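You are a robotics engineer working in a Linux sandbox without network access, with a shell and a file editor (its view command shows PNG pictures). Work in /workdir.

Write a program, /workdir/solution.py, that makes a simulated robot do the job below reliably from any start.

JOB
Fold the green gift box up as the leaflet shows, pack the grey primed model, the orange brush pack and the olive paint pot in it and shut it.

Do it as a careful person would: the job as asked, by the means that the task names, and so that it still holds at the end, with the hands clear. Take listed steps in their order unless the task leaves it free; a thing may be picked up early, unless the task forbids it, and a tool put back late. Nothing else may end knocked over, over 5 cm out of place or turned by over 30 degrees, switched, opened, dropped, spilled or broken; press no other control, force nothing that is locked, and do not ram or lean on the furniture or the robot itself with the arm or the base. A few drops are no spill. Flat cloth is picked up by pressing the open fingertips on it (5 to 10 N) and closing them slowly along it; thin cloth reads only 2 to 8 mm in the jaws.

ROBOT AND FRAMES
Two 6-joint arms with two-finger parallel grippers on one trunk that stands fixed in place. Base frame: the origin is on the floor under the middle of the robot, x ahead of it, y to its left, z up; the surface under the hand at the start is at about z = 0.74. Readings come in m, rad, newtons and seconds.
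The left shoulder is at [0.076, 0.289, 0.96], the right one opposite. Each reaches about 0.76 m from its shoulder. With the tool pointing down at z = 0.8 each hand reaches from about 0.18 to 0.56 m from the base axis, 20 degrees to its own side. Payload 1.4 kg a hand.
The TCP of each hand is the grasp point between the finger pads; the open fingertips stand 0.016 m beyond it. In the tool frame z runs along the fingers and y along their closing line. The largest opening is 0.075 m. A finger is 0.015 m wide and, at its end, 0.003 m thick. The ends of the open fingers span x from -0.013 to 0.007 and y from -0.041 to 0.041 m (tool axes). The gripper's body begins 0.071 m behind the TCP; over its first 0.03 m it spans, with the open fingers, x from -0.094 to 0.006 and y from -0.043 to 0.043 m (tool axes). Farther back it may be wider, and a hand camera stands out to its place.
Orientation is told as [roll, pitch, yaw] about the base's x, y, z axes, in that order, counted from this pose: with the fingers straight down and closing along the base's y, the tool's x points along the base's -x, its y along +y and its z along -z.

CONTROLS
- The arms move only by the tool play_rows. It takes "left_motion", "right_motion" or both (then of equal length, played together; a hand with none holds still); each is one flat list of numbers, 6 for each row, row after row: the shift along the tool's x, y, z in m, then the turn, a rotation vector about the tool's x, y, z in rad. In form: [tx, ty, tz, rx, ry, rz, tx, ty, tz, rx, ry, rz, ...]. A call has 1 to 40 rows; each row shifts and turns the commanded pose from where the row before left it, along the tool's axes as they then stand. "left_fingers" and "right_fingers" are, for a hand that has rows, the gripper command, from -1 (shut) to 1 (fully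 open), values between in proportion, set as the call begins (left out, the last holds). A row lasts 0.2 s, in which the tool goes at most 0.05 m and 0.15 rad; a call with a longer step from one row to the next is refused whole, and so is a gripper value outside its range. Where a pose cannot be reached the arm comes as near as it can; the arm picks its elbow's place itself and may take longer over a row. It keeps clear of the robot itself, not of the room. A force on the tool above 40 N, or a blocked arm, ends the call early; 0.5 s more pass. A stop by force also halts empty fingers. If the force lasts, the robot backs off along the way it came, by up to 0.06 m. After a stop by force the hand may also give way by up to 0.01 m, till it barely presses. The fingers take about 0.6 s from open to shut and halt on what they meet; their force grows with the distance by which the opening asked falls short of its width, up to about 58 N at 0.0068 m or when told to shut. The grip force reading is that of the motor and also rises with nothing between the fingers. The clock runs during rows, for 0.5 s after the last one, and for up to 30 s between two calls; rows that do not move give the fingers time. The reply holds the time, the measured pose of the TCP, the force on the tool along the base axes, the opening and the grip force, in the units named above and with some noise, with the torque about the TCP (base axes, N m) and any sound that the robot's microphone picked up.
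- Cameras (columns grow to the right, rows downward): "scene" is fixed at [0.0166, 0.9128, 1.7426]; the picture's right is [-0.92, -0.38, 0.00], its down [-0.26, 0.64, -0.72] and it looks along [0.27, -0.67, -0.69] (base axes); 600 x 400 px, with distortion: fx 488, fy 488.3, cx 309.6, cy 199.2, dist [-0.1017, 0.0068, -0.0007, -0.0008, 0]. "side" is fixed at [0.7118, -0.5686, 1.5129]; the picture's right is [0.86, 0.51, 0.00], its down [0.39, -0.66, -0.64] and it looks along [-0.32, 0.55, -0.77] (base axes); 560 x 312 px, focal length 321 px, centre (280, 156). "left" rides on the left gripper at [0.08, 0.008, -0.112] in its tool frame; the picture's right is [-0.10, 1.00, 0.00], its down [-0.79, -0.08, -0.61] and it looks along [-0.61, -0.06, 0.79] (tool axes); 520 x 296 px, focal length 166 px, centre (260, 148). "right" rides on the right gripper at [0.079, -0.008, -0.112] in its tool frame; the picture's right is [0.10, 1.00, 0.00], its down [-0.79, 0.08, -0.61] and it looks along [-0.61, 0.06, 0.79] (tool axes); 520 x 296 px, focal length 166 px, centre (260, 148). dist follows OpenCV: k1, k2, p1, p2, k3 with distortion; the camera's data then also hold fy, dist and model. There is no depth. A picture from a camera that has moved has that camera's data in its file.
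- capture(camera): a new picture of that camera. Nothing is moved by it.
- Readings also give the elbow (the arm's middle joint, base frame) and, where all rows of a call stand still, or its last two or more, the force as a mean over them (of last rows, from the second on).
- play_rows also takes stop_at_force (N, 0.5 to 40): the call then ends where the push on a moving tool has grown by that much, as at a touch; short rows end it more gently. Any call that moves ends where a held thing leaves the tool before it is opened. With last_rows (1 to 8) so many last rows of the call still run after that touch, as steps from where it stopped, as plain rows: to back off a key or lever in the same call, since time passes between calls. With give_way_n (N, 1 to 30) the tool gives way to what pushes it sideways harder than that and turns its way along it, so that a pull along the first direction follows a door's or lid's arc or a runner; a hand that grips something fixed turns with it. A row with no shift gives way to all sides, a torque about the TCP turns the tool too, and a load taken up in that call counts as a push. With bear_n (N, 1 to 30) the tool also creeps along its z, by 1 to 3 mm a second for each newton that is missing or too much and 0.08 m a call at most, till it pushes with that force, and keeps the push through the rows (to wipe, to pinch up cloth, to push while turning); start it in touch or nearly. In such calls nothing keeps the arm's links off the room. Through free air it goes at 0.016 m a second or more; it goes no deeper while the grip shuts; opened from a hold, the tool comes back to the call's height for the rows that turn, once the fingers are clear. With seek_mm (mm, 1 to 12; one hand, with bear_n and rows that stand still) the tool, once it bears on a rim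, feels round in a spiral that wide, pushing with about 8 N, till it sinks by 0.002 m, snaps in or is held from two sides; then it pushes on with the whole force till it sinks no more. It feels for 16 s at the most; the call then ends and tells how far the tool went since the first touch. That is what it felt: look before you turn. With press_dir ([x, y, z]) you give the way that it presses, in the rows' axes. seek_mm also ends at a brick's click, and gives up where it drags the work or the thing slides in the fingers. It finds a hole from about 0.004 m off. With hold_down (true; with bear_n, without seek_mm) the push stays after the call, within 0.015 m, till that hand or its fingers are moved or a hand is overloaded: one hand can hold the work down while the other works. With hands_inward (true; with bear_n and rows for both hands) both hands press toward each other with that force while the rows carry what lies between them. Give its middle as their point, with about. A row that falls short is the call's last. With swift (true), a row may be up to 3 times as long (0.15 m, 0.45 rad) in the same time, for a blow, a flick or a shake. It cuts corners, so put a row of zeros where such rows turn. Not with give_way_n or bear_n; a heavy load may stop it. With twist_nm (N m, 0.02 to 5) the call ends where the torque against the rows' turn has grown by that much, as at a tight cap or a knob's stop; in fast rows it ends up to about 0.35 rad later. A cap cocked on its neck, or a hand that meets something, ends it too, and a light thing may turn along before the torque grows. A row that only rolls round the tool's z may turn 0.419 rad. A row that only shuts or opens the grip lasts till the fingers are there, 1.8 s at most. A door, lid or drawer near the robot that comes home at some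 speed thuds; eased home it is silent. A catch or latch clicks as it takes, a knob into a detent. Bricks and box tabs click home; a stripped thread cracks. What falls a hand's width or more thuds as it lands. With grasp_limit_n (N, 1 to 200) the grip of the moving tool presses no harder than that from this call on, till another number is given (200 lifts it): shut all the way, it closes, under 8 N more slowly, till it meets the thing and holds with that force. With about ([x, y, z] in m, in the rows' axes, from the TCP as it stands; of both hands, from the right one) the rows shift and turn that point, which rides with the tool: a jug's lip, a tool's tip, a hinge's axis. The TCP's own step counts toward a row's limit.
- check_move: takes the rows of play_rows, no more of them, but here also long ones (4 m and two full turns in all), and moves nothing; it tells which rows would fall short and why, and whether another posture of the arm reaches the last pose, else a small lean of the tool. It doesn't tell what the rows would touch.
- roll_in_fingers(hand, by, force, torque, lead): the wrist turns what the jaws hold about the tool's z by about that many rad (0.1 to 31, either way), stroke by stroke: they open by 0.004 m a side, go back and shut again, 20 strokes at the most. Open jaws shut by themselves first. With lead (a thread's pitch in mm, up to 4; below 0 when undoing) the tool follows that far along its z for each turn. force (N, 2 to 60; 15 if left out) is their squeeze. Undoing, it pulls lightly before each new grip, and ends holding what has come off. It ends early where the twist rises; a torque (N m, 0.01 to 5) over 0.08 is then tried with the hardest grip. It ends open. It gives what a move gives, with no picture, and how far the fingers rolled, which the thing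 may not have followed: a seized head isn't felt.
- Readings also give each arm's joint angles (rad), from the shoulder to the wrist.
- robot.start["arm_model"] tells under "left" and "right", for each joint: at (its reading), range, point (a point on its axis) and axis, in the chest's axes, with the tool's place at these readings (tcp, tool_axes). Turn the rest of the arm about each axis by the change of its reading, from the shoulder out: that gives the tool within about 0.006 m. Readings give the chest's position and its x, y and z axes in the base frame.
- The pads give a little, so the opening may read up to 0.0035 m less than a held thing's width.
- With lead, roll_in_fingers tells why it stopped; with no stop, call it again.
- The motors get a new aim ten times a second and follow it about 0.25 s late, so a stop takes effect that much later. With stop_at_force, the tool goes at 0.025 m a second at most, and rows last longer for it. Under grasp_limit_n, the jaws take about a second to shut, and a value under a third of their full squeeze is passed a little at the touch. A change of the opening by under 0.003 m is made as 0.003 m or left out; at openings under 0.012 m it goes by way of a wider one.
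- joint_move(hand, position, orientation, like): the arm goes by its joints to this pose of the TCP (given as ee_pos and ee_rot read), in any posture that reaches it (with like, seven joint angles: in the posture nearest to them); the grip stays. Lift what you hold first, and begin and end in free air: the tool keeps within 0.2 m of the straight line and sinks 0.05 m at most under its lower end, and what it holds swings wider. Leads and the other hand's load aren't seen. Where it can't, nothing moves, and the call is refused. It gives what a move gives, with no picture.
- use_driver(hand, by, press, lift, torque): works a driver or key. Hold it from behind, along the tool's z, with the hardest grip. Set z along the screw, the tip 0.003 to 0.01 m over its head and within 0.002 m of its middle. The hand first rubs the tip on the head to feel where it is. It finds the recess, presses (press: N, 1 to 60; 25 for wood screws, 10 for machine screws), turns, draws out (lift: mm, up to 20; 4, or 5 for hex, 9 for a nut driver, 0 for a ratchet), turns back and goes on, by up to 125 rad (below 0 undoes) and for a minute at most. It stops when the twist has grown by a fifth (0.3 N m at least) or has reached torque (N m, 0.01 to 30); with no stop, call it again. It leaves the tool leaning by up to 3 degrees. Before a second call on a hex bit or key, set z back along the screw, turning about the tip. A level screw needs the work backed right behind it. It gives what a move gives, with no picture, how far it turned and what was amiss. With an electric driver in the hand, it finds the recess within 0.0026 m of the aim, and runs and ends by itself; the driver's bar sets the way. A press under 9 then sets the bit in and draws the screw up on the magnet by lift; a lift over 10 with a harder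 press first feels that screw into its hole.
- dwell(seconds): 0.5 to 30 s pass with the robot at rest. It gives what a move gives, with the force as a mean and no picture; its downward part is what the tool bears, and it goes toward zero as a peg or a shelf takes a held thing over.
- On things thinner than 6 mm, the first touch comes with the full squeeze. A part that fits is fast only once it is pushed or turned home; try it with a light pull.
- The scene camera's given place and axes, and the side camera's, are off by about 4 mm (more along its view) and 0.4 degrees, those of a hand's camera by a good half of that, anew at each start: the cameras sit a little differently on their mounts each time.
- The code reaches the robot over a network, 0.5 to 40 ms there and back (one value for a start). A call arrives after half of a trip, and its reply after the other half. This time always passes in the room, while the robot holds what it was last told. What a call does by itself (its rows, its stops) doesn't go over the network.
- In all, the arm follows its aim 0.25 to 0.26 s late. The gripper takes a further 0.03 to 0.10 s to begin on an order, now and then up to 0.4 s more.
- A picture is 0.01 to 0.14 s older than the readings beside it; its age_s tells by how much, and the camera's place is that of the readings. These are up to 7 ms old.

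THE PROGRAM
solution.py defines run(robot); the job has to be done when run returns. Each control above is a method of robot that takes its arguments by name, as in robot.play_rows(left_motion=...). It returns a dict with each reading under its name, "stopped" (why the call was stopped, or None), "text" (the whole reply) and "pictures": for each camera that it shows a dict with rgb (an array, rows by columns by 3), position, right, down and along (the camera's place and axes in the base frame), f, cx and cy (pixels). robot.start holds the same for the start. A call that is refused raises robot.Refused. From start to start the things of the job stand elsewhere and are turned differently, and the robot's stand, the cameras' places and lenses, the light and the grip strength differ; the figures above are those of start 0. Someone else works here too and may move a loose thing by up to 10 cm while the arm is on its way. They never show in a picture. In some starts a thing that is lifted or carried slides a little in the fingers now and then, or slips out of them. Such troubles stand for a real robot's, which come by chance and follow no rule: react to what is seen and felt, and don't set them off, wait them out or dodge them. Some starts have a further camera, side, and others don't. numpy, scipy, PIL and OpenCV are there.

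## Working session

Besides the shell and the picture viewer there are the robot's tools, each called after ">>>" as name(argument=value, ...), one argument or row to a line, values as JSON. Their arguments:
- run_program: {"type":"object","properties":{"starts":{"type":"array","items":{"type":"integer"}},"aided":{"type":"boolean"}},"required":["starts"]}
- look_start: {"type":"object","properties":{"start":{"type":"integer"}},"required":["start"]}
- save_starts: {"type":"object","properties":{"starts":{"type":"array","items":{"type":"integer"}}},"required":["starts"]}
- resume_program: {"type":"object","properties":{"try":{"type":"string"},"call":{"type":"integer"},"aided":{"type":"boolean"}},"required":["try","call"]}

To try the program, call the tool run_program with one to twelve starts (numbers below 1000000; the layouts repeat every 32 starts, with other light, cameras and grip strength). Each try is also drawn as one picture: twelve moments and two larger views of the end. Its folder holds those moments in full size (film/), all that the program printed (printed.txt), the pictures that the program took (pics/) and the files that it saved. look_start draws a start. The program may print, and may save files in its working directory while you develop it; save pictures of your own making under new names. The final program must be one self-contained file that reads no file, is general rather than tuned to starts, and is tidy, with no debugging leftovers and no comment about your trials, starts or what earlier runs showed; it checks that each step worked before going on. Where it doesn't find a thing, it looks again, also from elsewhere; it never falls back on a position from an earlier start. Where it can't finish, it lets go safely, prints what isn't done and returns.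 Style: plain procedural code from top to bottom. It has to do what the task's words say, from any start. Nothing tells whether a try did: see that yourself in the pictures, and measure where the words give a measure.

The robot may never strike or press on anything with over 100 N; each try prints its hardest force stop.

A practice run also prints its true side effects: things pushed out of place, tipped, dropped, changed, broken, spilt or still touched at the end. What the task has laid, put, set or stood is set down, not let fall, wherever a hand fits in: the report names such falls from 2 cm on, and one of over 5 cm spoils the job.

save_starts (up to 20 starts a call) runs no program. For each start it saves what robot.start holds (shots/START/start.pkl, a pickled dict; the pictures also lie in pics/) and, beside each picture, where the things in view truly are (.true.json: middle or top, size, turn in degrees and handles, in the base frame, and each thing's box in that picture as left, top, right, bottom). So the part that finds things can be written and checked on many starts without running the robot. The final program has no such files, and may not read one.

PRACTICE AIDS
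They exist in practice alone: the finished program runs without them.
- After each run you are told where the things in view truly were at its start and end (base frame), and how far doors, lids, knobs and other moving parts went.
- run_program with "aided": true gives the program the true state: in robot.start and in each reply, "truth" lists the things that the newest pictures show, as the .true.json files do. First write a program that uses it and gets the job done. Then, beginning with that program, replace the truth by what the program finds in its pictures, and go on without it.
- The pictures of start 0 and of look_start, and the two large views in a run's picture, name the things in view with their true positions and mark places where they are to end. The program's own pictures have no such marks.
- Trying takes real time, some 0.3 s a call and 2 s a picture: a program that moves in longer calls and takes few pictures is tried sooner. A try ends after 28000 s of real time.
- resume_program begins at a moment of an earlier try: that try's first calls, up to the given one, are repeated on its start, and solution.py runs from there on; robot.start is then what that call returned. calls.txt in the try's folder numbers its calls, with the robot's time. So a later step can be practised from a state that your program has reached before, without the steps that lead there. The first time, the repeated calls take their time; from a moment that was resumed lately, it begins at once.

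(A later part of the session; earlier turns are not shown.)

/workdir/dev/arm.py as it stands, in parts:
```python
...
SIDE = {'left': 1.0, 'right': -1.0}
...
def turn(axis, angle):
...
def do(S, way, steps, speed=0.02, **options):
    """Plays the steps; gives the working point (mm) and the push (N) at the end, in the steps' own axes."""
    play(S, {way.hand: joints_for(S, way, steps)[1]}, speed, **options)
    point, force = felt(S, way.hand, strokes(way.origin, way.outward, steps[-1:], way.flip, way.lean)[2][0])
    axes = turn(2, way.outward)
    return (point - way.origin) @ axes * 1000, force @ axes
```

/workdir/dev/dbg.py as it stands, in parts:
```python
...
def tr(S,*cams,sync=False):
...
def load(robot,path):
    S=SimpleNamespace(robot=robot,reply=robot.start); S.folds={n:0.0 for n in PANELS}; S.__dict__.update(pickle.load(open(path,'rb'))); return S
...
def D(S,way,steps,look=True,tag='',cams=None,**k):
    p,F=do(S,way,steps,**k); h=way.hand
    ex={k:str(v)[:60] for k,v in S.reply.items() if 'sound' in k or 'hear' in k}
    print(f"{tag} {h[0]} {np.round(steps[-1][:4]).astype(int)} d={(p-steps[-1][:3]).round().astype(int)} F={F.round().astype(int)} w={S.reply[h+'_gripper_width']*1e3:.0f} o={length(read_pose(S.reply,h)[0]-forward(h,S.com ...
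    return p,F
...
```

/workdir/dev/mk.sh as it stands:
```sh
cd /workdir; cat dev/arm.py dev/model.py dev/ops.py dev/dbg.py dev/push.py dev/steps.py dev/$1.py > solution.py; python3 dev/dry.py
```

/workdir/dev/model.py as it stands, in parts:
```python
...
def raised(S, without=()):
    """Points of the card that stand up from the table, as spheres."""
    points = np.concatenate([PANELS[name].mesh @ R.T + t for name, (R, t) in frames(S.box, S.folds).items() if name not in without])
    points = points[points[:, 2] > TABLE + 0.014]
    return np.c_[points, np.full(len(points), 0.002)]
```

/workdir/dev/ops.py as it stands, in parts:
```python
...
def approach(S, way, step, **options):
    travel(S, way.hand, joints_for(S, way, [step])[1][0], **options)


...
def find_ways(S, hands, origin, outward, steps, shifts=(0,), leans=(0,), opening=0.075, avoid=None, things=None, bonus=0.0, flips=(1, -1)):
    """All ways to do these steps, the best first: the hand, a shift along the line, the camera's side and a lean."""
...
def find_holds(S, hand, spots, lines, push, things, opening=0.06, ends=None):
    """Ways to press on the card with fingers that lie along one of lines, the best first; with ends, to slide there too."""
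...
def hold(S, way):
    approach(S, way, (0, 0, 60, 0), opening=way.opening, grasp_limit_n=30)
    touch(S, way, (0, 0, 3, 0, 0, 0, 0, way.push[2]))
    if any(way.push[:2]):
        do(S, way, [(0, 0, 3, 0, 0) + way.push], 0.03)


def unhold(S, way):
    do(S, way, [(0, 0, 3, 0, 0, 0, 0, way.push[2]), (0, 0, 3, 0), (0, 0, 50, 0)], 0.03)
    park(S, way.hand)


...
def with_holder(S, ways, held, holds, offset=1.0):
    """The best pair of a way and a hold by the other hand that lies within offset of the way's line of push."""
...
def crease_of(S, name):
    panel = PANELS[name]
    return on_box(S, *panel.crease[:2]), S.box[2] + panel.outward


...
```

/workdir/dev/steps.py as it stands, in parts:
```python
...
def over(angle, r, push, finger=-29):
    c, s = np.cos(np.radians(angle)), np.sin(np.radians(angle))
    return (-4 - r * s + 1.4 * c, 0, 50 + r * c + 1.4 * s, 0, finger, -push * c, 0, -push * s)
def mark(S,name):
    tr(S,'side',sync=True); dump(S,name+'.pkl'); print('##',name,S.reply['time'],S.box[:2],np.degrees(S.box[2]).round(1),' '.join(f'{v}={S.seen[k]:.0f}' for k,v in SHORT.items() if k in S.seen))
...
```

```bash
cd /workdir; cat dev/model.py dev/ops.py
```

```text
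HALF_PANELS = {
    'floor': (None, None, [(0, -76.6), (91.4, -76.6), (91.4, 76.6), (0, 76.6)]),
    'side': ('floor', (91.4, 0, 0), [(91.4, -74), (139.5, -74), (139.5, 74), (91.4, 74)]),
    'front ear': ('side', (116, -73.2, -90), [(94, -73.2), (94, -132), (127, -132), (138, -112), (138, -73.2)]),
    'back ear': ('side', (116, 73.2, 90), [(138, 73.2), (138, 111), (127, 131), (94, 131), (94, 73.2)]),
    'front wall': ('floor', (0, -76.6, -90), [(0, -125.7), (91, -125.7), (91, -76.6), (0, -76.6)]),
    'wall top': ('front wall', (0, -125.7, -90), [(0, -132.4), (88, -132.4), (88, -125.7), (0, -125.7)]),
    'inner wall': ('wall top', (0, -132.4, -90), [(0, -178), (33, -178), (34, -181), (66, -181), (67, -178), (85, -178), (88, -132.4), (0, -132.4)]),
    'back wall': ('floor', (0, 76.6, 90), [(0, 76.6), (90, 76.6), (90, 125.6), (0, 125.6)]),
    'lid': ('back wall', (0, 125.6, 90), [(0, 125.6), (87, 125.6), (87, 268.4), (0, 268.4)]),
    'wing': ('lid', (87, 212, 0), [(87, 133), (97, 137), (108, 148), (118, 163), (126, 177), (126, 247), (87, 261)]),
    'flap': ('lid', (0, 268.4, 90), [(0, 268.4), (82, 268.4), (70, 309), (0, 309)])}


def make_panels():
    """The blank's panels: parent, a point of the crease, the way outward from it, the outline and points on the face."""
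    panels = {}
    for name, (parent, crease, half) in HALF_PANELS.items():
        half = np.array(half) / 1000
        x, y, outward = crease or (0, 0, 0)
        for sign, prefix in ((1, 'right '), (-1, 'left ')) if half[0, 0] else ((1, ''),):
            outline = (half * [sign, 1])[::sign] if prefix else np.r_[half[1:-1], half[-2:0:-1] * [-1, 1]]
            mesh = np.stack(grid(*[np.linspace(a, b, int((b - a) / 0.012) + 2) for a, b in zip(outline.min(0), outline.max(0))]), 1)
            mesh = mesh[[cv2.pointPolygonTest(np.float32(outline * 1000), tuple(p * 1000), True) > -1 for p in mesh]]
            panels[prefix + name] = SimpleNamespace(
                parent=prefix + parent if parent == 'side' else parent, crease=np.array([sign * x / 1000, y / 1000, 0]),
                outward=np.radians(outward + 180 * (sign < 0 and outward == 0)),
                outline=np.c_[outline, np.zeros(len(outline))], mesh=np.c_[mesh, np.zeros(len(mesh))])
    return panels


PANELS = make_panels()
CARD = 0.0028


def frames(box, folds):
    """For each panel, the turn and the shift that carry its points from the flat blank to the room."""
    placed = {'floor': (turn(2, box[2]), np.array([box[0], box[1], TABLE + CARD / 2]))}
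    for name, panel in list(PANELS.items())[1:]:
        R, t = placed[panel.parent]
        fold = turn(2, panel.outward) @ turn(1, -np.radians(folds[name])) @ turn(2, -panel.outward)
        placed[name] = R @ fold, t + R @ (panel.crease - fold @ panel.crease)
    return placed


def raised(S, without=()):
    """Points of the card that stand up from the table, as spheres."""
    points = np.concatenate([PANELS[name].mesh @ R.T + t for name, (R, t) in frames(S.box, S.folds).items() if name not in without])
    points = points[points[:, 2] > TABLE + 0.014]
    return np.c_[points, np.full(len(points), 0.002)]


def arc(angle, radius, *more):
    return (radius * np.cos(np.radians(angle)), 0, 1.4 + radius * np.sin(np.radians(angle))) + more


def home(S, hand):
    return backward(hand, np.array([0.25, 0.42 * SIDE[hand], 0.95]), np.diag([-1.0, 1, -1]))


def lifted(hand, q, height):
    p, R = forward(hand, q)
    for rise in np.arange(max(TABLE + height - p[2], 0), 0, -0.02):
        up = backward(hand, p + rise * UP, R)
        if joint_room(up) > 0.03:
            return up
    return q


def travel(S, hand, goal, height=0.12, **options):
    play(S, {hand: [lifted(hand, S.command[hand], height), lifted(hand, goal, height), goal]}, 0.045, **options)


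def park(S, hand):
    travel(S, hand, home(S, hand))


def approach(S, way, step, **options):
    travel(S, way.hand, joints_for(S, way, [step])[1][0], **options)


def touch(S, way, step):
    """Sets the fingertips down gently at a step, and then builds up its push."""
    above = step[:2] + (step[2] + 8,) + step[3:5]
    return do(S, way, [above, above, step[:5] + (0, 0, -4), step], (0.03, 0.03, 0.004, 0.02))


def resync(S, hand):
    p, R = forward(hand, S.command[hand])
    yaw, pitch, roll = Rotation.from_matrix(R @ np.diag([-1.0, 1, -1])).as_euler('ZYX')
    S.reply = S.robot.joint_move(hand=hand, position=p.tolist(), orientation=[roll, pitch, yaw], like=S.reply[hand + '_joint angles'])


def find_ways(S, hands, origin, outward, steps, shifts=(0,), leans=(0,), opening=0.075, avoid=None, things=None, bonus=0.0, flips=(1, -1)):
    """All ways to do these steps, the best first: the hand, a shift along the line, the camera's side and a lean."""
    shift, flip, lean = grid(np.array(shifts) / 1000, flips, np.radians(leans))
    origins = origin + shift[:, None] * turn(2, outward)[:, 1]
    ways = []
    for hand in hands:
        score = rate(S, hand, strokes(origins, outward, steps, flip, lean), opening, avoid, things)
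        ways += [SimpleNamespace(hand=hand, origin=origins[k], outward=outward, flip=flip[k], lean=lean[k], shift=shift[k], steps=steps, opening=opening,
                                 score=score[k], merit=score[k] - 0.4 * abs(lean[k]) - 2 * abs(shift[k]) + bonus) for k in range(len(score))]
    return sorted(ways, key=lambda way: -way.merit)


def find_holds(S, hand, spots, lines, push, things, opening=0.06, ends=None):
    """Ways to press on the card with fingers that lie along one of lines, the best first; with ends, to slide there too."""
    k, line, flip, lean = grid(np.arange(len(spots)), np.arange(len(lines)), (1, -1), np.radians([-36, -18, 0, 18, 36]))
    outward = np.array(lines)[line]
    poses = strokes(spots[k], outward, [(0, 0, 50, 0), (0, 0, 3, 0)] + [(0, 0, 3, 0), (0, 0, 50, 0)] * (ends is not None), flip, lean)
    poses[3][:, 1:3] = push
    if ends is not None:
        poses[0][:, 2:] += (ends - spots)[k, None]
    score = rate(S, hand, poses, opening, None, things)
    merit = score - 0.3 * np.abs(lean) - 0.1 * (line > 0)
    order = [i for i in np.argsort(-merit) if score[i] > -0.2]
    spheres = balls(hand, np.concatenate(aim(S, hand, *[a[order, 1:3] for a in poses]), 1), opening).reshape(len(order), -1, 4) if order else []
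    return [SimpleNamespace(hand=hand, origin=spots[k[i]], spot=k[i], outward=outward[i], flip=flip[i], lean=lean[i], shift=0, spheres=s, opening=opening,
                            push=tuple(push @ turn(2, outward[i])), score=score[i], merit=merit[i]) for i, s in zip(order, spheres)]


def hold(S, way):
    approach(S, way, (0, 0, 60, 0), opening=way.opening, grasp_limit_n=30)
    touch(S, way, (0, 0, 3, 0, 0, 0, 0, way.push[2]))
    if any(way.push[:2]):
        do(S, way, [(0, 0, 3, 0, 0) + way.push], 0.03)


def unhold(S, way):
    do(S, way, [(0, 0, 3, 0, 0, 0, 0, way.push[2]), (0, 0, 3, 0), (0, 0, 50, 0)], 0.03)
    park(S, way.hand)


def plan_slide(S, goal, spots, push=11):
    """Two holds, well apart, with which the hands can slide the card to goal."""
    here, there = [np.array([[box[0], box[1], TABLE] + turn(2, box[2]) @ [x, y, 0] for x, y in spots]) for box in (S.box, goal)]
    holds = {}
    for hand in SIDE:
        best = {}
        for way in find_holds(S, hand, here, np.arange(4) * np.pi / 4, np.array([0, 0, -push]), raised(S), 0.0, there):
            best.setdefault(way.spot, way)
        holds[hand] = list(best.values())
    pairs = [(min(a.merit, b.merit, (gap(a.spheres, b.spheres) - 0.02) / 0.03) + 3 * min(length(a.origin - b.origin), 0.25), i, j)
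             for i, a in enumerate(holds['left']) for j, b in enumerate(holds['right']) if length(a.origin - b.origin) > 0.11]
    _, i, j = max(pairs)
    return holds['left'][i], holds['right'][j]


def slide(S, goal, spots):
    ways = plan_slide(S, goal, spots)
    goals = {}
    for way in ways:
        hold(S, show(way))
        x, y = spots[way.spot]
        path = np.array([[box[0], box[1], TABLE] + turn(2, box[2]) @ [x, y, 0] for box in np.linspace(S.box, goal, 6)])
        path = (path - way.origin) @ turn(2, way.outward) * 1000
        heading = np.gradient(path, axis=0)
        drag = -0.42 * way.push[2] * heading / np.maximum(length(heading), 2)[:, None]
        steps = [(p[0], p[1], 3, 0, 0, f[0], f[1], way.push[2]) for p, f in zip(path, drag)]
        goals[way.hand] = joints_for(S, way, steps + [steps[-1][:5] + way.push, steps[-1][:5], steps[-1][:2] + (50, 0)])[1]
    play(S, goals, [0.015] + [0.006] * 5 + [0.015, 0.025, 0.03])
    S.box = np.array(goal, float)


def with_holder(S, ways, held, holds, offset=1.0):
    """The best pair of a way and a hold by the other hand that lies within offset of the way's line of push."""
    best, top = None, -1.0
    for way in ways[:150]:
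        if way.merit + 1 < top or way.score < -0.2:
            continue
        along = turn(2, way.outward)[:, 1]
        near = [h for h in holds[OTHER[way.hand]] if abs((h.origin - way.origin) @ along) <= offset and way.merit + h.merit > top][:120]
        if near:
            room = (gap(np.array([h.spheres for h in near]), swept(S, way, held(way), way.opening)) - 0.008) / 0.016
            scores = np.minimum([h.score for h in near], room)
            total = way.merit + np.array([h.merit - h.score for h in near]) + scores + 2 * np.minimum(np.minimum(scores, way.score) - 0.4, 0)
            if total.max() > top:
                top, best = total.max(), (way, near[total.argmax()], min(way.score, scores[total.argmax()]))
    return best


def crease_of(S, name):
    panel = PANELS[name]
    return on_box(S, *panel.crease[:2]), S.box[2] + panel.outward


def pinch_steps(width):
    """The inner fingertip stands on the card and the outer one lifts the edge as the hand tilts."""
    x = width - 67
    return [(x, 0, 45, -3, -38), (x, 0, 3, -3, -38, 0, 0, -24), (x + 2, 0, 3, -3, -35, -5, 0, -24), (x + 2, 0, 3, 11, -35, -5, 0, -24),
            (x + 3, 0, 3, 22, -34, -5, 0, -20)]


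def pinch(S, name, width, shifts):
    steps = pinch_steps(width)
    things = raised(S, [name] + [n for n, p in PANELS.items() if p.parent == name])
    way = show(find_ways(S, SIDE, *crease_of(S, name), steps, shifts, (-24, -12, 0, 12, 24), 0.075, None, things)[0])
    park(S, OTHER[way.hand])
    approach(S, way, steps[0], opening=0.075, grasp_limit_n=200)
    touch(S, way, steps[1])
    D(S, way, steps[2:3], opening=0.064, still=1)
    D(S, way, steps[2:3], opening=0, grasp_limit_n=11, still=3)
    D(S, way, steps[3:4], still=0)
    D(S, way, steps[4:], still=6)
    D(S, way, [steps[4][:5] + (0, 0, -10), steps[4][:5], (width - 64, 0, 50, 0, -38)], opening=0.075)
    return way


def lift_steps(width, tilt, Q=10):
    """The outer fingertip slides over the table under the raised edge and sweeps the flap up."""
    steps = [(width + 12, 0, 0, tilt, 25, 0, 0, -4), (width, 0, 0, tilt, 25, -5, 0, -4), (width - 1, 0, 0, tilt, 25, -Q, 0, -2)]
    for angle, push, lift in ((12, Q, 1.5), (22, Q, 1.5), (35, Q - 1, 0.5), (48, Q - 2, 0)):
        steps.append((width * np.cos(np.radians(angle)) - 1, 0, width * np.sin(np.radians(angle)) - 5 - angle / 8, tilt, 25, -push, 0, lift))
    return steps + [arc(62, width - 12, tilt, 25, -7, 0, -1), arc(80, width - 17, tilt / 2, 25, -6.5, 0, 0)]


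def plan_raise(S, name, width, shifts, depths, push=19):
    origin, outward = crease_of(S, name)
    axes, things = turn(2, outward), raised(S, [name] + [n for n, p in PANELS.items() if p.parent == name])
    ways = []
    for ramp in (-24, -16, -9):
        lift = lift_steps(width, ramp)
        steps = [(width + 12, 0, 50, ramp, 25)] + [lift[i] for i in (0, 2, 4, 6, 8)] + [arc(85, 30, -5)]
        for way in find_ways(S, SIDE, origin, outward, steps, shifts, range(-36, 37, 12), 0.05, None, things, -0.015 * ramp):
            way.ramp = ramp
            ways.append(way)
    ways.sort(key=lambda way: -way.merit)
    spots = np.array([origin + axes @ [-depth, along, 0] for depth in depths for along in (-0.035, 0, 0.035)])
    holds = {hand: find_holds(S, hand, spots, outward + np.radians([90, 40, 140]), axes @ [5, 0, -push], things) for hand in SIDE}
    return with_holder(S, ways, lambda way: way.steps[2:], holds, 0.026)
```

```bash
cd /workdir; cat dev/dbg.py dev/push.py dev/steps.py dev/e30.py dev/dry.py
```

```text
def truth(r):
    return {t['name'].replace('green gift box','').strip() or 'box':t for t in r.get('truth',[])}
SHORT={'left side':'LS','right side':'RS','left front ear':'LF','right front ear':'RF','left back ear':'LB','right back ear':'RB','front wall':'FW','wall top':'WT','inner wall':'IW','back wall':'BW','lid':'LID','left lid wing':'LW','right lid wing':'RW','lid flap':'FL'}
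def tr(S,*cams,sync=False):
    d={}
    for c in cams: d.update(truth(S.robot.capture(camera=c)))
    s=''; old=S.__dict__.setdefault('seen',{})
    for k,v in SHORT.items():
        if k in d: S.folds[k.replace('lid wing','wing').replace('lid flap','flap')]=d[k]['now']
        if k in d and abs(d[k]['now']-old.get(k,0))>1.5: s+=f" {v}={d[k]['now']:.0f}"; old[k]=d[k]['now']
    if 'box' in d:
        b=np.r_[d['box']['centre'][:2],np.radians(d['box']['yaw'])]+S.gauge; c=np.r_[(b-S.box)[:2]*1e3,np.degrees(b-S.box)[2],(d['box']['centre'][2]-0.7415)*1e3]
        if np.abs(c-getattr(S,'shown',0)).max()>2: s+=f" box={c.round().astype(int)}"; S.shown=c
        if sync: S.box=b; S.shown=0
    return s
def dump(S,name='state.pkl'):
    pickle.dump({k:v for k,v in S.__dict__.items() if k not in('robot','reply')},open(name,'wb'))
def load(robot,path):
    S=SimpleNamespace(robot=robot,reply=robot.start); S.folds={n:0.0 for n in PANELS}; S.__dict__.update(pickle.load(open(path,'rb'))); return S
def load_old(robot,path):
    B=pickle.load(open(path,'rb')); B0=pickle.load(open('/workdir/runs/005_start22/state.pkl','rb'))
    return SimpleNamespace(robot=robot,reply=robot.start,folds={n:0.0 for n in PANELS},offset=B['off'],mount=B['mount'],box=B['box'],command={h:backward(h,*B['cmd'][h]) for h in SIDE},gauge=B0['box']-[0.38,0.076,np.radians(2)])
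def D(S,way,steps,look=True,tag='',cams=None,**k):
    p,F=do(S,way,steps,**k); h=way.hand
    ex={k:str(v)[:60] for k,v in S.reply.items() if 'sound' in k or 'hear' in k}
    print(f"{tag} {h[0]} {np.round(steps[-1][:4]).astype(int)} d={(p-steps[-1][:3]).round().astype(int)} F={F.round().astype(int)} w={S.reply[h+'_gripper_width']*1e3:.0f} o={length(read_pose(S.reply,h)[0]-forward(h,S.command[h])[0])*1e3:.0f}".replace('  ',' ').replace('  ',' ').replace('[ ','['),ex or '',tr(S,*(cams or (h,))) if look else '')
    return p,F
def show(way,tag=''):
    print('pick',tag,way.hand,f"shift={way.shift*1e3:.0f} flip={way.flip} lean={np.degrees(way.lean):.0f} score={way.score:.2f}",getattr(way,'ramp','')); return way
def why(S,way,steps,opening):
    poses=strokes(way.origin,way.outward,steps,way.flip,way.lean); rest,cmd=aim(S,way.hand,*poses)
    b=balls(way.hand,rest,opening); bulk=b[:,FINGER_BALLS:]
    print('pick room',np.minimum(joint_room(rest),joint_room(cmd)).round(2),'body',(body_gap(way.hand,b)*1e3).round(),'over table',(((bulk[...,2]-bulk[...,3]).min(-1)-TABLE)*1e3).round(), 'z',((poses[0][:,2]-TABLE)*1e3).round())

FINGER_FACES = np.array([(0, 0, 1, 16), (1, 0, 0.07, 7.1), (-1, 0, 1, 25), (0, 1, 0.36, 8.8), (0, -1, 0.36, 8.8), (0, 0, -1, 71)])
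FINGER_FACES = FINGER_FACES / length(FINGER_FACES[:, :3])[:, None] * [1, 1, 1, 0.001]
TIP = np.array([-0.0015, 0, 0.016])


def fine_mesh(name, step=0.004):
    outline = PANELS[name].outline[:, :2]
    mesh = np.stack(grid(*[np.linspace(a, b, int((b - a) / step) + 2) for a, b in zip(outline.min(0), outline.max(0))]), 1)
    mesh = mesh[[cv2.pointPolygonTest(np.float32(outline * 1000), tuple(p * 1000), True) > -1 for p in mesh]]
    return np.c_[mesh, np.zeros(len(mesh))]


FINE = {n: fine_mesh(n, 0.006) for n in PANELS}


def finger_gap(points, tips, R):
    """How far each point is outside each face of the shut fingers."""
    return (((points - tips[..., None, :]) @ R) + TIP) @ FINGER_FACES[:, :3].T - FINGER_FACES[:, 3]


def tool_turns(tilts=(18, 36)):
    leans = [np.eye(3)] + [turn(2, a) @ turn(1, -np.radians(t)) @ turn(2, -a) for t in tilts for a in np.arange(8) * np.pi / 4]
    return np.array([M @ turn(2, a) @ np.diag([-1.0, 1, -1]) for M in leans for a in np.arange(12) * np.pi / 6])


def push_ways(S, name, spot, stages, moment, tilts=(18, 36), hands=SIDE, rise=0.05, least=0.026):
    """Ways for the shut fingers to push a panel's outside through stages: each has fold angles, a stand-off and a share of the push."""
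    R, mesh, panel = tool_turns(tilts), fine_mesh(name), PANELS[name]
    points, forces, room = [], [], np.ones(len(R))
    for folds, off, share in stages:
        placed = frames(S.box, {**S.folds, **folds})
        M, t = placed[name]
        normal, target = M[:, 2], M @ np.r_[spot, 0] + t
        near = mesh[length(mesh - np.r_[spot, 0]) < 0.05]
        outside = finger_gap(near @ M.T + t, target, R)
        rate_out = (normal @ R @ FINGER_FACES[:, :3].T)[:, None, :] + 1e-9
        leave, enter = np.where(rate_out > 0, -outside / rate_out, 1).min(-1), np.where(rate_out < 0, -outside / rate_out, -1).max(-1)
        back = np.where(enter < leave, leave, -1)
        lever = (near[back.argmax(1)] - panel.crease) @ turn(2, panel.outward)[:, 0]
        points.append(target - (back.max(1) + CARD / 2 + off)[:, None] * normal)
        forces.append((share * moment / np.maximum(lever, 0.02))[:, None] * normal)
        others = np.concatenate([PANELS[n].mesh @ A.T + b for n, (A, b) in placed.items() if n != name])
        others = others[length(others - target) < 0.12]
        room = np.minimum(room, np.minimum((finger_gap(others, points[-1], R).max(-1).min(-1) - 0.003) / 0.006, (lever - least) / 0.01))
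    lift = np.array([0, 0, rise])
    points = np.stack([points[0] + lift] + points + [points[-1] + lift], 1)
    forces = np.stack([0 * forces[0]] + forces + [0 * forces[0]], 1)
    keep = np.flatnonzero(room > 0)
    poses = points[keep], np.broadcast_to(R[keep, None], points[keep].shape + (3,)), np.broadcast_to(TIP, points[keep].shape), forces[keep]
    ways = []
    for hand in hands:
        score = np.minimum(rate(S, hand, poses, 0.0), room[keep])
        ways += [SimpleNamespace(hand=hand, poses=[a[k] for a in poses], opening=0.0, score=score[k], merit=score[k] - 0.4 * np.arccos(-R[keep[k], 2, 2]))
                 for k in np.flatnonzero(score > -0.2)]
    return sorted(ways, key=lambda way: -way.merit)


def pair_up(S, ways, holds):
    best, top = None, -9.0
    for way in ways[:60]:
        near = [h for h in holds[OTHER[way.hand]] if way.merit + h.merit > top][:500]
        if near:
            spheres = balls(way.hand, np.concatenate(aim(S, way.hand, *way.poses)), way.opening)
            room = (gap(np.array([h.spheres for h in near]), spheres) - 0.012) / 0.02
            scores = np.minimum([h.score for h in near], room)
            total = way.merit + np.array([h.merit - h.score for h in near]) + scores + 2 * np.minimum(np.minimum(scores, way.score) - 0.4, 0)
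            if total.max() > top:
                top, best = total.max(), (way, near[total.argmax()], min(way.score, scores[total.argmax()]))
    return best


def follow(S, way, part, speed=0.02, fix=0, **options):
    poses = [a[part] for a in way.poses]
    rest, command = aim(S, way.hand, *poses)
    play(S, {way.hand: command}, speed, **options)
    for _ in range(fix):
        play(S, {way.hand: [S.command[way.hand] + 0.7 * (rest[-1] - read_joints(S, way.hand))]}, speed)
    point, force = felt(S, way.hand, poses[2][-1])
    return point - poses[0][-1], force


def F(S,way,part,cams=None,**k):
    d,f=follow(S,way,part,**k); A=turn(2,S.box[2]); h=way.hand
    ex={k:str(v)[:60] for k,v in S.reply.items() if 'sound' in k or 'hear' in k}
    print(f"{h[0]} {part.start}:{part.stop} d={(d@A*1e3).round().astype(int)} F={(f@A).round().astype(int)}".replace('  ',' ').replace('[ ','['),ex or '',tr(S,*(cams or ('side',h))))
def showp(S,way,tag=''):
    R=turn(2,-S.box[2])@way.poses[1][1]; print('pick',tag,way.hand,f'score={way.score:.2f} z={R[:,2].round(1)} x={R[:,0].round(1)}'); return way
def holds_on(S,spots,push,near,things=None):
    holds={h:find_holds(S,h,np.array([on_box(S,*p) for p in spots]),np.arange(4)*np.pi/4,np.array(push,float),raised(S) if things is None else things,0.0) for h in SIDE}
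    for h in SIDE:
        for x in holds[h]: x.merit-=2*length(x.origin-near)
        holds[h].sort(key=lambda w:-w.merit)
    return holds


def grip_ways(S, name, spots, headings, stages, hands=SIDE, opening=0.03, things=None):
    """Ways to hold a panel by its faces through stages: each has fold angles, a draw-back along the fingers and a push."""
    k, heading, flip = grid(np.arange(len(spots)), np.radians(headings), (1, -1))
    local = turn(2, heading) @ turn(0, flip * np.pi / 2) @ turn(1, np.pi / 2) @ turn(2, 0 * flip)
    spots = np.c_[spots, np.zeros(len(spots))][k]
    points, turns, forces, room = [], [], [], 1.0
    for folds, back, off, push in stages:
        placed = frames(S.box, {**S.folds, **folds})
        M, t = placed[name]
        turns.append(M @ local)
        points.append(spots @ M.T + t - back * turns[-1][..., 2] - off * M[:, 2])
        forces.append(np.broadcast_to(turn(2, S.box[2]) @ push, spots.shape))
        others = np.concatenate([FINE[n] @ A.T + b for n, (A, b) in placed.items() if n != name])
        others = others[length(others - points[-1].mean(0)) < 0.1]
        room = np.minimum(room, finger_gap(others, points[-1], turns[-1]).max(-1).min(-1, initial=1) / 0.006)
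    points = np.stack(points, 1)
    poses = points, np.stack(turns, 1), np.broadcast_to(TIP, points.shape), np.stack(forces, 1)
    ways = []
    for hand in hands:
        score = np.minimum(rate(S, hand, poses, opening, None, things), room)
        ways += [SimpleNamespace(hand=hand, poses=[a[i] for a in poses], opening=opening, score=score[i], spot=k[i], room=room[i], flip=flip[i], heading=heading[i],
                                 merit=score[i] - 0.5 * abs(heading[i] - np.radians(headings[0])) - 0.05 * k[i]) for i in np.flatnonzero(score > -0.2)]
    return sorted(ways, key=lambda way: -way.merit)
def link(a, b, r, *more):
    a, b = np.radians([a, b])
    return (49 * np.cos(a) + r * np.cos(b), 0, 1.4 + 49 * np.sin(a) + r * np.sin(b), np.degrees(b) - 90, 0) + more
def over(angle, r, push, finger=-29):
    c, s = np.cos(np.radians(angle)), np.sin(np.radians(angle))
    return (-4 - r * s + 1.4 * c, 0, 50 + r * c + 1.4 * s, 0, finger, -push * c, 0, -push * s)
def mark(S,name):
    tr(S,'side',sync=True); dump(S,name+'.pkl'); print('##',name,S.reply['time'],S.box[:2],np.degrees(S.box[2]).round(1),' '.join(f'{v}={S.seen[k]:.0f}' for k,v in SHORT.items() if k in S.seen))
def move_to(S,goal):
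    slide(S,goal+(goal-S.box)*0.25,[(x,y) for x in (-0.03,0.0,0.03) for y in (-0.15,-0.04,0.04,0.17)]); S.box=goal
    for h in SIDE: park(S,h)
def ears(S,which=None):
    spots=[(x,y) for x in (-0.06,0.0,0.06) for y in (-0.15,-0.04,0.04,0.16)]
    for end,sy in (('front',-1),('back',1)):
        for side,sx in (('right',1),('left',-1)):
            name=f'{side} {end} ear'; sn=side+' side'
            if which and name not in which: continue
            stages=[({name:t,sn:87},b,o,(0,0,0)) for t,b,o in ((10,0.05,0.016),(10,0,0.016),(10,0,0),(60,0,0),(90,0,0),(112,0,0),(130,0,0),(100,0,0),(82,0,0),(82,0.05,0))]
            ways=grip_ways(S,name,[(0.118*sx,0.108*sy),(0.120*sx,0.113*sy)],90+90*sx+np.array([0,-12,12,-24,24]),stages)
            w,H,sc=pair_up(S,ways,holds_on(S,spots,(0,0,-12),on_box(S,0.09*sx,0.07*sy))); print('pick',name,w.hand,w.flip,np.degrees(w.heading),w.spot,round(w.room,2),spots[H.spot],round(sc,2)); hand=w.hand
            hold(S,H); travel(S,hand,aim(S,hand,*w.poses)[1][0],opening=0.075,grasp_limit_n=200)
            follow(S,w,slice(1,2)); F(S,w,slice(2,3),speed=0.006,opening=0,still=2); print(S.reply[hand+'_gripper_width'])
            F(S,w,slice(3,7),speed=0.015,still=2); S.robot.dwell(seconds=20); follow(S,w,slice(7,9)); follow(S,w,slice(8,9),opening=0.024,still=2); F(S,w,slice(9,None),speed=0.03)
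            park(S,hand); unhold(S,H); tr(S,'side',sync=True)
def front_up(S):
    name='left side'; a=S.folds[name]
    sl=[(10,0,80,-3),arc(87,26,-3),(0,0,26+45,-3),(1,0,27,-2,0,0,0,-8)]
    L=find_ways(S,['left'],*crease_of(S,name),sl,(-15,-30),range(-36,37,12),0.045,None,raised(S,[name]))
    h=32; x0=-50
    sr=[(125,0,70,-46,28),(115,0,h-18,-46,28),(80,0,h-18,-46,28),(78,0,h-18,-46,0),link(25,55,25,0,0,3),link(50,70,25,-4,0,3),link(75,80,25,-5,0,1),link(90,88,25,-5,0,0)]
    Rr=find_ways(S,['right'],*crease_of(S,'front wall'),sr,(x0,),range(-36,37,12),0.05)
    best=max(((min(l.merit,r.merit,(gap(swept(S,l,sl[2:],0).reshape(1,-1,4),swept(S,r,sr[3:],0))[0]-0.01)/0.02),i,j) for i,l in enumerate(L[:20]) for j,r in enumerate(Rr[:8])))
    l,r=L[best[1]],Rr[best[2]]; print('pick',best[0])
    approach(S,l,sl[0],opening=0.045,grasp_limit_n=200); do(S,l,sl[1:2]); D(S,l,sl[1:2],opening=0,still=3); D(S,l,sl[2:3],cams=('side','left'))
    approach(S,r,sr[0],opening=0.05,grasp_limit_n=200); do(S,r,sr[1:2]); do(S,r,sr[2:3],speed=0.01); D(S,r,sr[3:4],opening=0,still=3,cams=('side','right'))
    ll=[(1,0,26+15,-2,0,0,0,-5),(1,0,27,-2,0,0,4,-8),(1,0,27,-2,0,0,5,-8),(1,0,27,-2,0,0,5,-8)]
    for k in range(2):
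        play(S,{'left':joints_for(S,l,ll[2*k:2*k+2])[1],'right':joints_for(S,r,sr[4+2*k:6+2*k])[1]},0.015)
        D(S,r,sr[5+2*k:6+2*k],still=3*k+1,cams=('side','right'))
    S.robot.dwell(seconds=25)
    do(S,r,[link(80,85,25),link(58,78,25)]); do(S,r,[link(58,78,25)],opening=0.04,still=2); do(S,r,[link(58,78,90)]); park(S,'right')
    do(S,l,[arc(90,26,2)],still=2); do(S,l,[arc(90,26,2)],opening=0.04,still=2); do(S,l,[(0,0,80,0)]); park(S,'left'); print(tr(S,'side',sync=True))
    st=[(0,0,80,0),arc(88,28,0),arc(92,28,3)]
    w=show(find_ways(S,SIDE,*crease_of(S,'right side'),st,(0,-20,20),range(-36,37,12),0.04,None,raised(S,['right side']))[0])
    approach(S,w,st[0],opening=0.04); do(S,w,st[1:2]); D(S,w,st[2:],opening=0,still=5); do(S,w,st[2:],opening=0.03,still=2); do(S,w,st[:1]); park(S,w.hand)
def roll(S,r=39,f=3):
    o,u=crease_of(S,'front wall'); A=turn(2,u)
    st=[(85,0,120,0,-29),(85,0,70,0,-29),(40,0,76,0,-29,-1,0,0),over(0,r,2),over(30,r,3),over(60,r,5),over(90,r,7),over(115,r-2,7),over(135,r-4,6),(-3,0,18,0,0,0,0,-2)]
    ways=find_ways(S,SIDE,o,u,st,(-12,0,12),range(-24,25,12),0.055)
    spots=np.array([o+A@[-d,y,0] for d in (0.09,0.105,0.12) for y in (-0.02,0,0.02)])
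    holds={h:find_holds(S,h,spots,u+np.radians([0,45,90,135]),A@[2,0,-18],raised(S),0.0) for h in SIDE}
    w,H,sc=with_holder(S,ways,lambda way:way.steps[2:],holds,0.021); print('pick',sc,(H.origin-o)@A)
    hold(S,H); approach(S,w,st[0],opening=0.055,grasp_limit_n=200); do(S,w,st[1:3])
    c=('side',w.hand)
    D(S,w,st[3:7],speed=0.012,still=1,cams=c)
    D(S,w,[(-30,0,53,0,-29,0,0,-7),(-18,0,53,0,-29,2,0,-10)],speed=0.008,still=2,cams=c)
    D(S,w,[(-14,0,52,0,-29,1,0,-16)],speed=0.008,still=4,cams=c)
    D(S,w,[(-14,0,50,0,-29,0,0,-24)],speed=0.008,still=6,cams=c)
    D(S,w,[(-18,0,52,0,-29,-2,0,-10),(-36,0,52,0,-29,-2,0,-5)],speed=0.012,still=1,cams=c)
    D(S,w,st[7:9],speed=0.012,still=1,cams=c)
    D(S,w,[(-3,0,12,0,0,0,0,-2)],speed=0.006,opening=0,grasp_limit_n=30,still=5,cams=c)
    D(S,w,[(-3,0,9,0,0,0,0,-12)],speed=0.008,still=5,cams=c)
    do(S,w,st[9:]); D(S,w,st[9:],opening=0.04,still=3,cams=c); D(S,w,[(-3,0,90,0)],cams=c)
    unhold(S,H)
def onto(a,r,fo,fu): return arc(a,r,0,-3,fo,0,fu)
def press_sides(S,f=16):
    for name in ('right side','left side'):
        o,u=crease_of(S,name); A=turn(2,u)
        st=[(50,0,75,0,-3),(45,0,30,0,-3),onto(100,33,-3,0),onto(125,34,-4,-4),onto(138,35,-4,-9),onto(147,35,-0.3*f,-f),onto(138,35,-2,-5),onto(115,34,-1,0),(20,0,35,0,-3),(20,0,75,0,-3)]
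        ways=find_ways(S,SIDE,o,u,st,(0,-20,20),range(-24,25,12),0.0)
        spots=np.array([on_box(S,x,y) for x in (-0.04,0.0,0.04) for y in (-0.15,-0.1,0.1,0.16)])
        holds={h:find_holds(S,h,spots,u+np.radians([0,45,90,135]),A@[2,0,-14],raised(S),0.0) for h in SIDE}
        w,H,sc=with_holder(S,ways,lambda way:way.steps[1:],holds); print('pick',w.hand,sc); hold(S,H); approach(S,w,st[0],opening=0)
        do(S,w,st[:6],speed=0.015); S.robot.dwell(seconds=28); D(S,w,st[5:6],still=1,cams=('side',w.hand)); D(S,w,st[6:],speed=0.025,cams=('side',w.hand))
        park(S,w.hand); unhold(S,H); tr(S,'side',sync=True)
def run(robot):
    S=load(robot,'/workdir/runs/067_start22/c.pkl'); tr(S,'side',sync=True)
    roll(S); mark(S,'d')
import sys,pickle,os,io,contextlib
os.makedirs('/workdir/tmp/dry',exist_ok=True); os.chdir('/workdir/tmp/dry')
g={}; exec(open('/workdir/solution.py').read(),g)
class Fake:
    class Refused(Exception): pass
    def __init__(s): s.start=pickle.load(open('/workdir/shots/22/start.pkl','rb')); s.r=dict(s.start); s.r['truth']=[]; s.n=0
    def play_rows(s,**k):
        s.n+=1
        for h in ('left','right'):
            if h+'_fingers' in k: s.r[h+'_gripper_width']=max(0.003,(k[h+'_fingers']+1)*0.0375) if k.get('grasp_limit_n',99)>20 else 0.068
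        return dict(s.r)
    def capture(s,camera): return dict(s.r)
    def joint_move(s,**k): return dict(s.r)
    def dwell(s,**k): return dict(s.r)
f=Fake(); buf=io.StringIO()
try:
    with contextlib.redirect_stdout(buf): g['run'](f)
    print('dry ok',f.n,'calls'); print('\n'.join(l for l in buf.getvalue().split('\n') if 'GAP' in l or 'pick' in l))
except SystemExit: print('\n'.join(buf.getvalue().split('\n')[-2:]),'after',f.n,'calls')
```

```bash
cd /workdir; cat > dev/e33.py <<'EOF'
def roll2(S,r=39,f=3):
    o,u=crease_of(S,'front wall'); A=turn(2,u)
    st=[(85,0,120,0,-29),(85,0,70,0,-29),(40,0,76,0,-29,-1,0,0),over(0,r,2),over(30,r,3),over(60,r,5),over(90,r,7),over(115,r-2,7),over(135,r-4,6),(-3,0,18,0,0,0,0,-2)]
    ways=find_ways(S,SIDE,o,u,st,(-12,0,12),range(-24,25,12),0.055)
    spots=np.array([o+A@[-d,y,0] for d in (0.09,0.105,0.12) for y in (-0.02,0,0.02)])
    holds={h:find_holds(S,h,spots,u+np.radians([0,45,90,135]),A@[2,0,-18],raised(S),0.0) for h in SIDE}
    w,H,sc=with_holder(S,ways,lambda way:way.steps[2:],holds,0.021); print('pick',sc,(H.origin-o)@A)
    hold(S,H); approach(S,w,st[0],opening=0.055,grasp_limit_n=200); do(S,w,st[1:3])
    c=('side',w.hand)
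    D(S,w,st[3:7],speed=0.012,still=1,cams=c)
    D(S,w,[(-30,0,53,0,-29,0,0,-7),(-18,0,53,0,-29,2,0,-10)],speed=0.008,still=2,cams=c)
    D(S,w,[(-14,0,52,0,-29,1,0,-16)],speed=0.008,still=4,cams=c)
    D(S,w,[(-18,0,25,0,-29,3,0,-6)],speed=0.008,still=4,cams=c)
    D(S,w,[(-3,0,18,0,0,0,0,-4)],speed=0.006,opening=0,grasp_limit_n=30,still=5,cams=c)
    D(S,w,[(-3,0,12,0,0,0,0,-12)],speed=0.008,still=5,cams=c)
    D(S,w,[(-3,0,12,0,0,0,0,-12)],speed=0.008,opening=0,grasp_limit_n=200,still=5,cams=c)
    do(S,w,st[9:]); D(S,w,st[9:],opening=0.04,still=3,cams=c); D(S,w,[(-3,0,90,0)],cams=c)
    unhold(S,H)
def run(robot):
    S=load(robot,'/workdir/runs/067_start22/c.pkl'); tr(S,'side',sync=True)
    roll2(S); mark(S,'d')
EOF
sh dev/mk.sh e33
```

```text
dry ok 17 calls
pick 1.0 [-0.12 -0.02  0.  ]
```

>>> resume_program(
  try="067_start22",
  call=288,
  aided=true,
)

```text
start 22: the program ran to its end; ended at 663 s after 37 calls; force stops 0; side effects: none; picture: runs/070_start22/film.png
truly, at the start (base frame, m): green gift box middle [0.38, 0.076, 0.741], turned 2.0 degrees; grey primed model middle [0.477, -0.145, 0.757], turned -62.0 degrees; green gift box inside top [0.38, 0.078, 0.743], turned 2.0 degrees; orange brush pack middle [0.321, -0.212, 0.75], turned 0.0 degrees; olive paint pot middle [0.309, -0.15, 0.756], turned -64.0 degrees; green gift box left side middle [0.264, 0.073, 0.741], turned to 0.0 degrees (shut 90.0, open 0.0); green gift box left back ear middle [0.261, 0.173, 0.741], turned to 0.0 degrees (shut 90.0, open 0.0); green gift box back wall middle [0.377, 0.177, 0.741], turned to -0.0 degrees (shut 90.0, open 0.0); green gift box inner wall middle [0.384, -0.081, 0.741], turned to -0.0 degrees (shut 90.0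, open 0.0); green gift box wall top middle [0.383, -0.053, 0.741], turned to -0.0 degrees (shut 90.0, open 0.0); green gift box left front ear middle [0.267, -0.03, 0.741], turned to -0.0 degrees (shut 90.0, open 0.0); green gift box front wall middle [0.383, -0.025, 0.741], turned to -0.0 degrees (shut 90.0, open 0.0); green gift box left lid wing middle [0.268, 0.273, 0.741], turned to 0.0 degrees (shut 90.0, open 0.0); green gift box lid middle [0.374, 0.273, 0.741], turned to 0.0 degrees (shut 90.0, open 0.0); green gift box right side middle [0.496, 0.079, 0.741], turned to 0.0 degrees (shut 90.0, open 0.0); green gift box right back ear middle [0.493, 0.18, 0.741], turned to 0.0 degrees (shut 90.0, open 0.0)
truly, at the end (base frame, m): green gift box middle [0.382, 0.061, 0.742], turned 1.0 degrees; grey primed model middle [0.477, -0.145, 0.757], turned -62.0 degrees; green gift box inside top [0.382, 0.062, 0.743], turned 1.0 degrees; orange brush pack middle [0.321, -0.212, 0.75], turned 0.0 degrees; olive paint pot middle [0.309, -0.15, 0.756], turned -64.0 degrees; green gift box wall top middle [0.383, -0.013, 0.792], turned to 71.4 degrees (shut 90.0, open 0.0); green gift box inner wall middle [0.383, -0.009, 0.769], turned to 107.3 degrees (shut 90.0, open 0.0); green gift box front wall middle [0.384, -0.016, 0.766], turned to 89.8 degrees (shut 90.0, open 0.0); green gift box left front ear middle [0.322, -0.014, 0.765], turned to 89.6 degrees (shut 90.0, open 0.0); green gift box right front ear middle [0.445, -0.011, 0.765], turned to 89.6 degrees (shut 90.0, open 0.0); green gift box left side middle [0.291, 0.059, 0.766], turned to 91.5 degrees (shut 90.0, open 0.0); green gift box right side middle [0.473, 0.063, 0.766], turned to 91.6 degrees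 (shut 90.0, open 0.0); green gift box left back ear middle [0.316, 0.139, 0.765], turned to 77.2 degrees (shut 90.0, open 0.0); green gift box right back ear middle [0.444, 0.142, 0.765], turned to 75.9 degrees (shut 90.0, open 0.0); green gift box back wall middle [0.379, 0.162, 0.742], turned to 0.0 degrees (shut 90.0, open 0.0); green gift box lid flap middle [0.375, 0.349, 0.742], turned to 0.1 degrees (shut 90.0, open 0.0)
truly, parts that move: green gift box left side turns from 90 (shut) to 0 (open) degrees: 0 at the start, 0 to 91.7 on the way, 91.5 at the end; green gift box left back ear turns from 90 (shut) to 0 (open) degrees: 0 at the start, 0 to 77.2 on the way, 77.2 at the end; green gift box back wall turns from 90 (shut) to 0 (open) degrees: -0 at the start, -0 to -0 on the way, 0 at the end; green gift box inner wall turns from 90 (shut) to 0 (open) degrees: -0 at the start, -0 to 110.3 on the way, 107.3 at the end; green gift box wall top turns from 90 (shut) to 0 (open) degrees: -0 at the start, -0 to 90.2 on the way, 71.4 at the end; green gift box left front ear turns from 90 (shut) to 0 (open) degrees: -0 at the start, -0 to 89.6 on the way, 89.6 at the end; green gift box front wall turns from 90 (shut) to 0 (open) degrees: -0 at the start, -0 to 90 on the way, 89.8 at the end; green gift box left lid wing turns from 90 (shut) to 0 (open) degrees: 0 at the start, 0 to 1.2 on the way, 1.2 at the end
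pick 1.0 [-0.12 -0.02  0.  ]
 r [-43 0 51 0] d=[1 3 -7] F=[1 -1 -5] w=55 o=18   RB=76 FW=90 WT=71 IW=29 box=[ 2 -1  0 -1]
 r [-18 0 53 0] d=[-15 5 -15] F=[5 0 -4] w=56 o=40   WT=74 IW=42
 r [-14 0 52 0] d=[-4 4 -31] F=[3 0 -6] w=55 o=33   WT=90 IW=70
 r [-18 0 25 0] d=[1 5 -7] F=[3 -1 -4] w=55 o=28   IW=72
 r [-3 0 18 0] d=[1 1 -5] F=[1 -1 -2] w=9 o=8   WT=70 IW=110 box=[ 3 -3 -1 -1]
 r [-3 0 12 0] d=[1 2 1] F=[0 0 -12] w=9 o=38  
 r [-3 0 12 0] d=[2 2 1] F=[0 0 -12] w=8 o=38  
 r [-3 0 18 0] d=[3 0 -8] F=[0 0 1] w=40 o=2   IW=108
 r [-3 0 90 0] d=[5 -3 -4] F=[0 0 2] w=40 o=6  
## d 662.7 [0.384 0.049] -1.8 LS=92 RS=92 LF=90 RF=90 LB=78 RB=76 FW=90 WT=71 IW=108 BW=0 LID=0 LW=3
```

```bash
cd /workdir; tail -30 runs/070_start22/calls.txt | cut -c1-260; ls runs/070_start22 runs/070_start22/pics | head -60; grep -il click runs/*/calls.txt runs/*/printed.txt | head
```

```text
296 641.3 s capture
297 641.4 s capture
298 643.5 s play_rows
299 643.5 s capture
300 643.5 s capture
301 645.4 s play_rows
302 645.4 s capture
303 645.4 s capture
304 646.9 s play_rows
305 646.9 s capture
306 647.0 s capture
307 650.2 s play_rows
308 650.2 s capture
309 650.2 s capture
310 652.7 s play_rows
311 652.7 s capture
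312 652.7 s capture
313 654.5 s play_rows
314 654.5 s capture
315 654.5 s capture
316 655.4 s play_rows
317 656.9 s play_rows
318 656.9 s capture
319 656.9 s capture
320 658.2 s play_rows
321 658.2 s capture
322 658.3 s capture
323 659.8 s play_rows
324 662.7 s play_rows
325 662.7 s capture
runs/070_start22:
calls.txt
d.pkl
film
film.png
pics
printed.txt
solution.py

runs/070_start22/pics:
338_side.json
338_side.png
339_side.json
339_side.png
346_side.json
346_side.png
347_right.json
347_right.png
349_side.json
349_side.png
350_right.json
350_right.png
352_side.json
352_side.png
353_right.json
353_right.png
355_side.json
355_side.png
356_right.json
356_right.png
358_side.json
358_side.png
359_right.json
359_right.png
361_side.json
361_side.png
362_right.json
362_right.png
364_side.json
364_side.png
365_right.json
365_right.png
368_side.json
368_side.png
369_right.json
369_right.png
371_side.json
371_side.png
372_right.json
372_right.png
376_side.json
376_side.png
```

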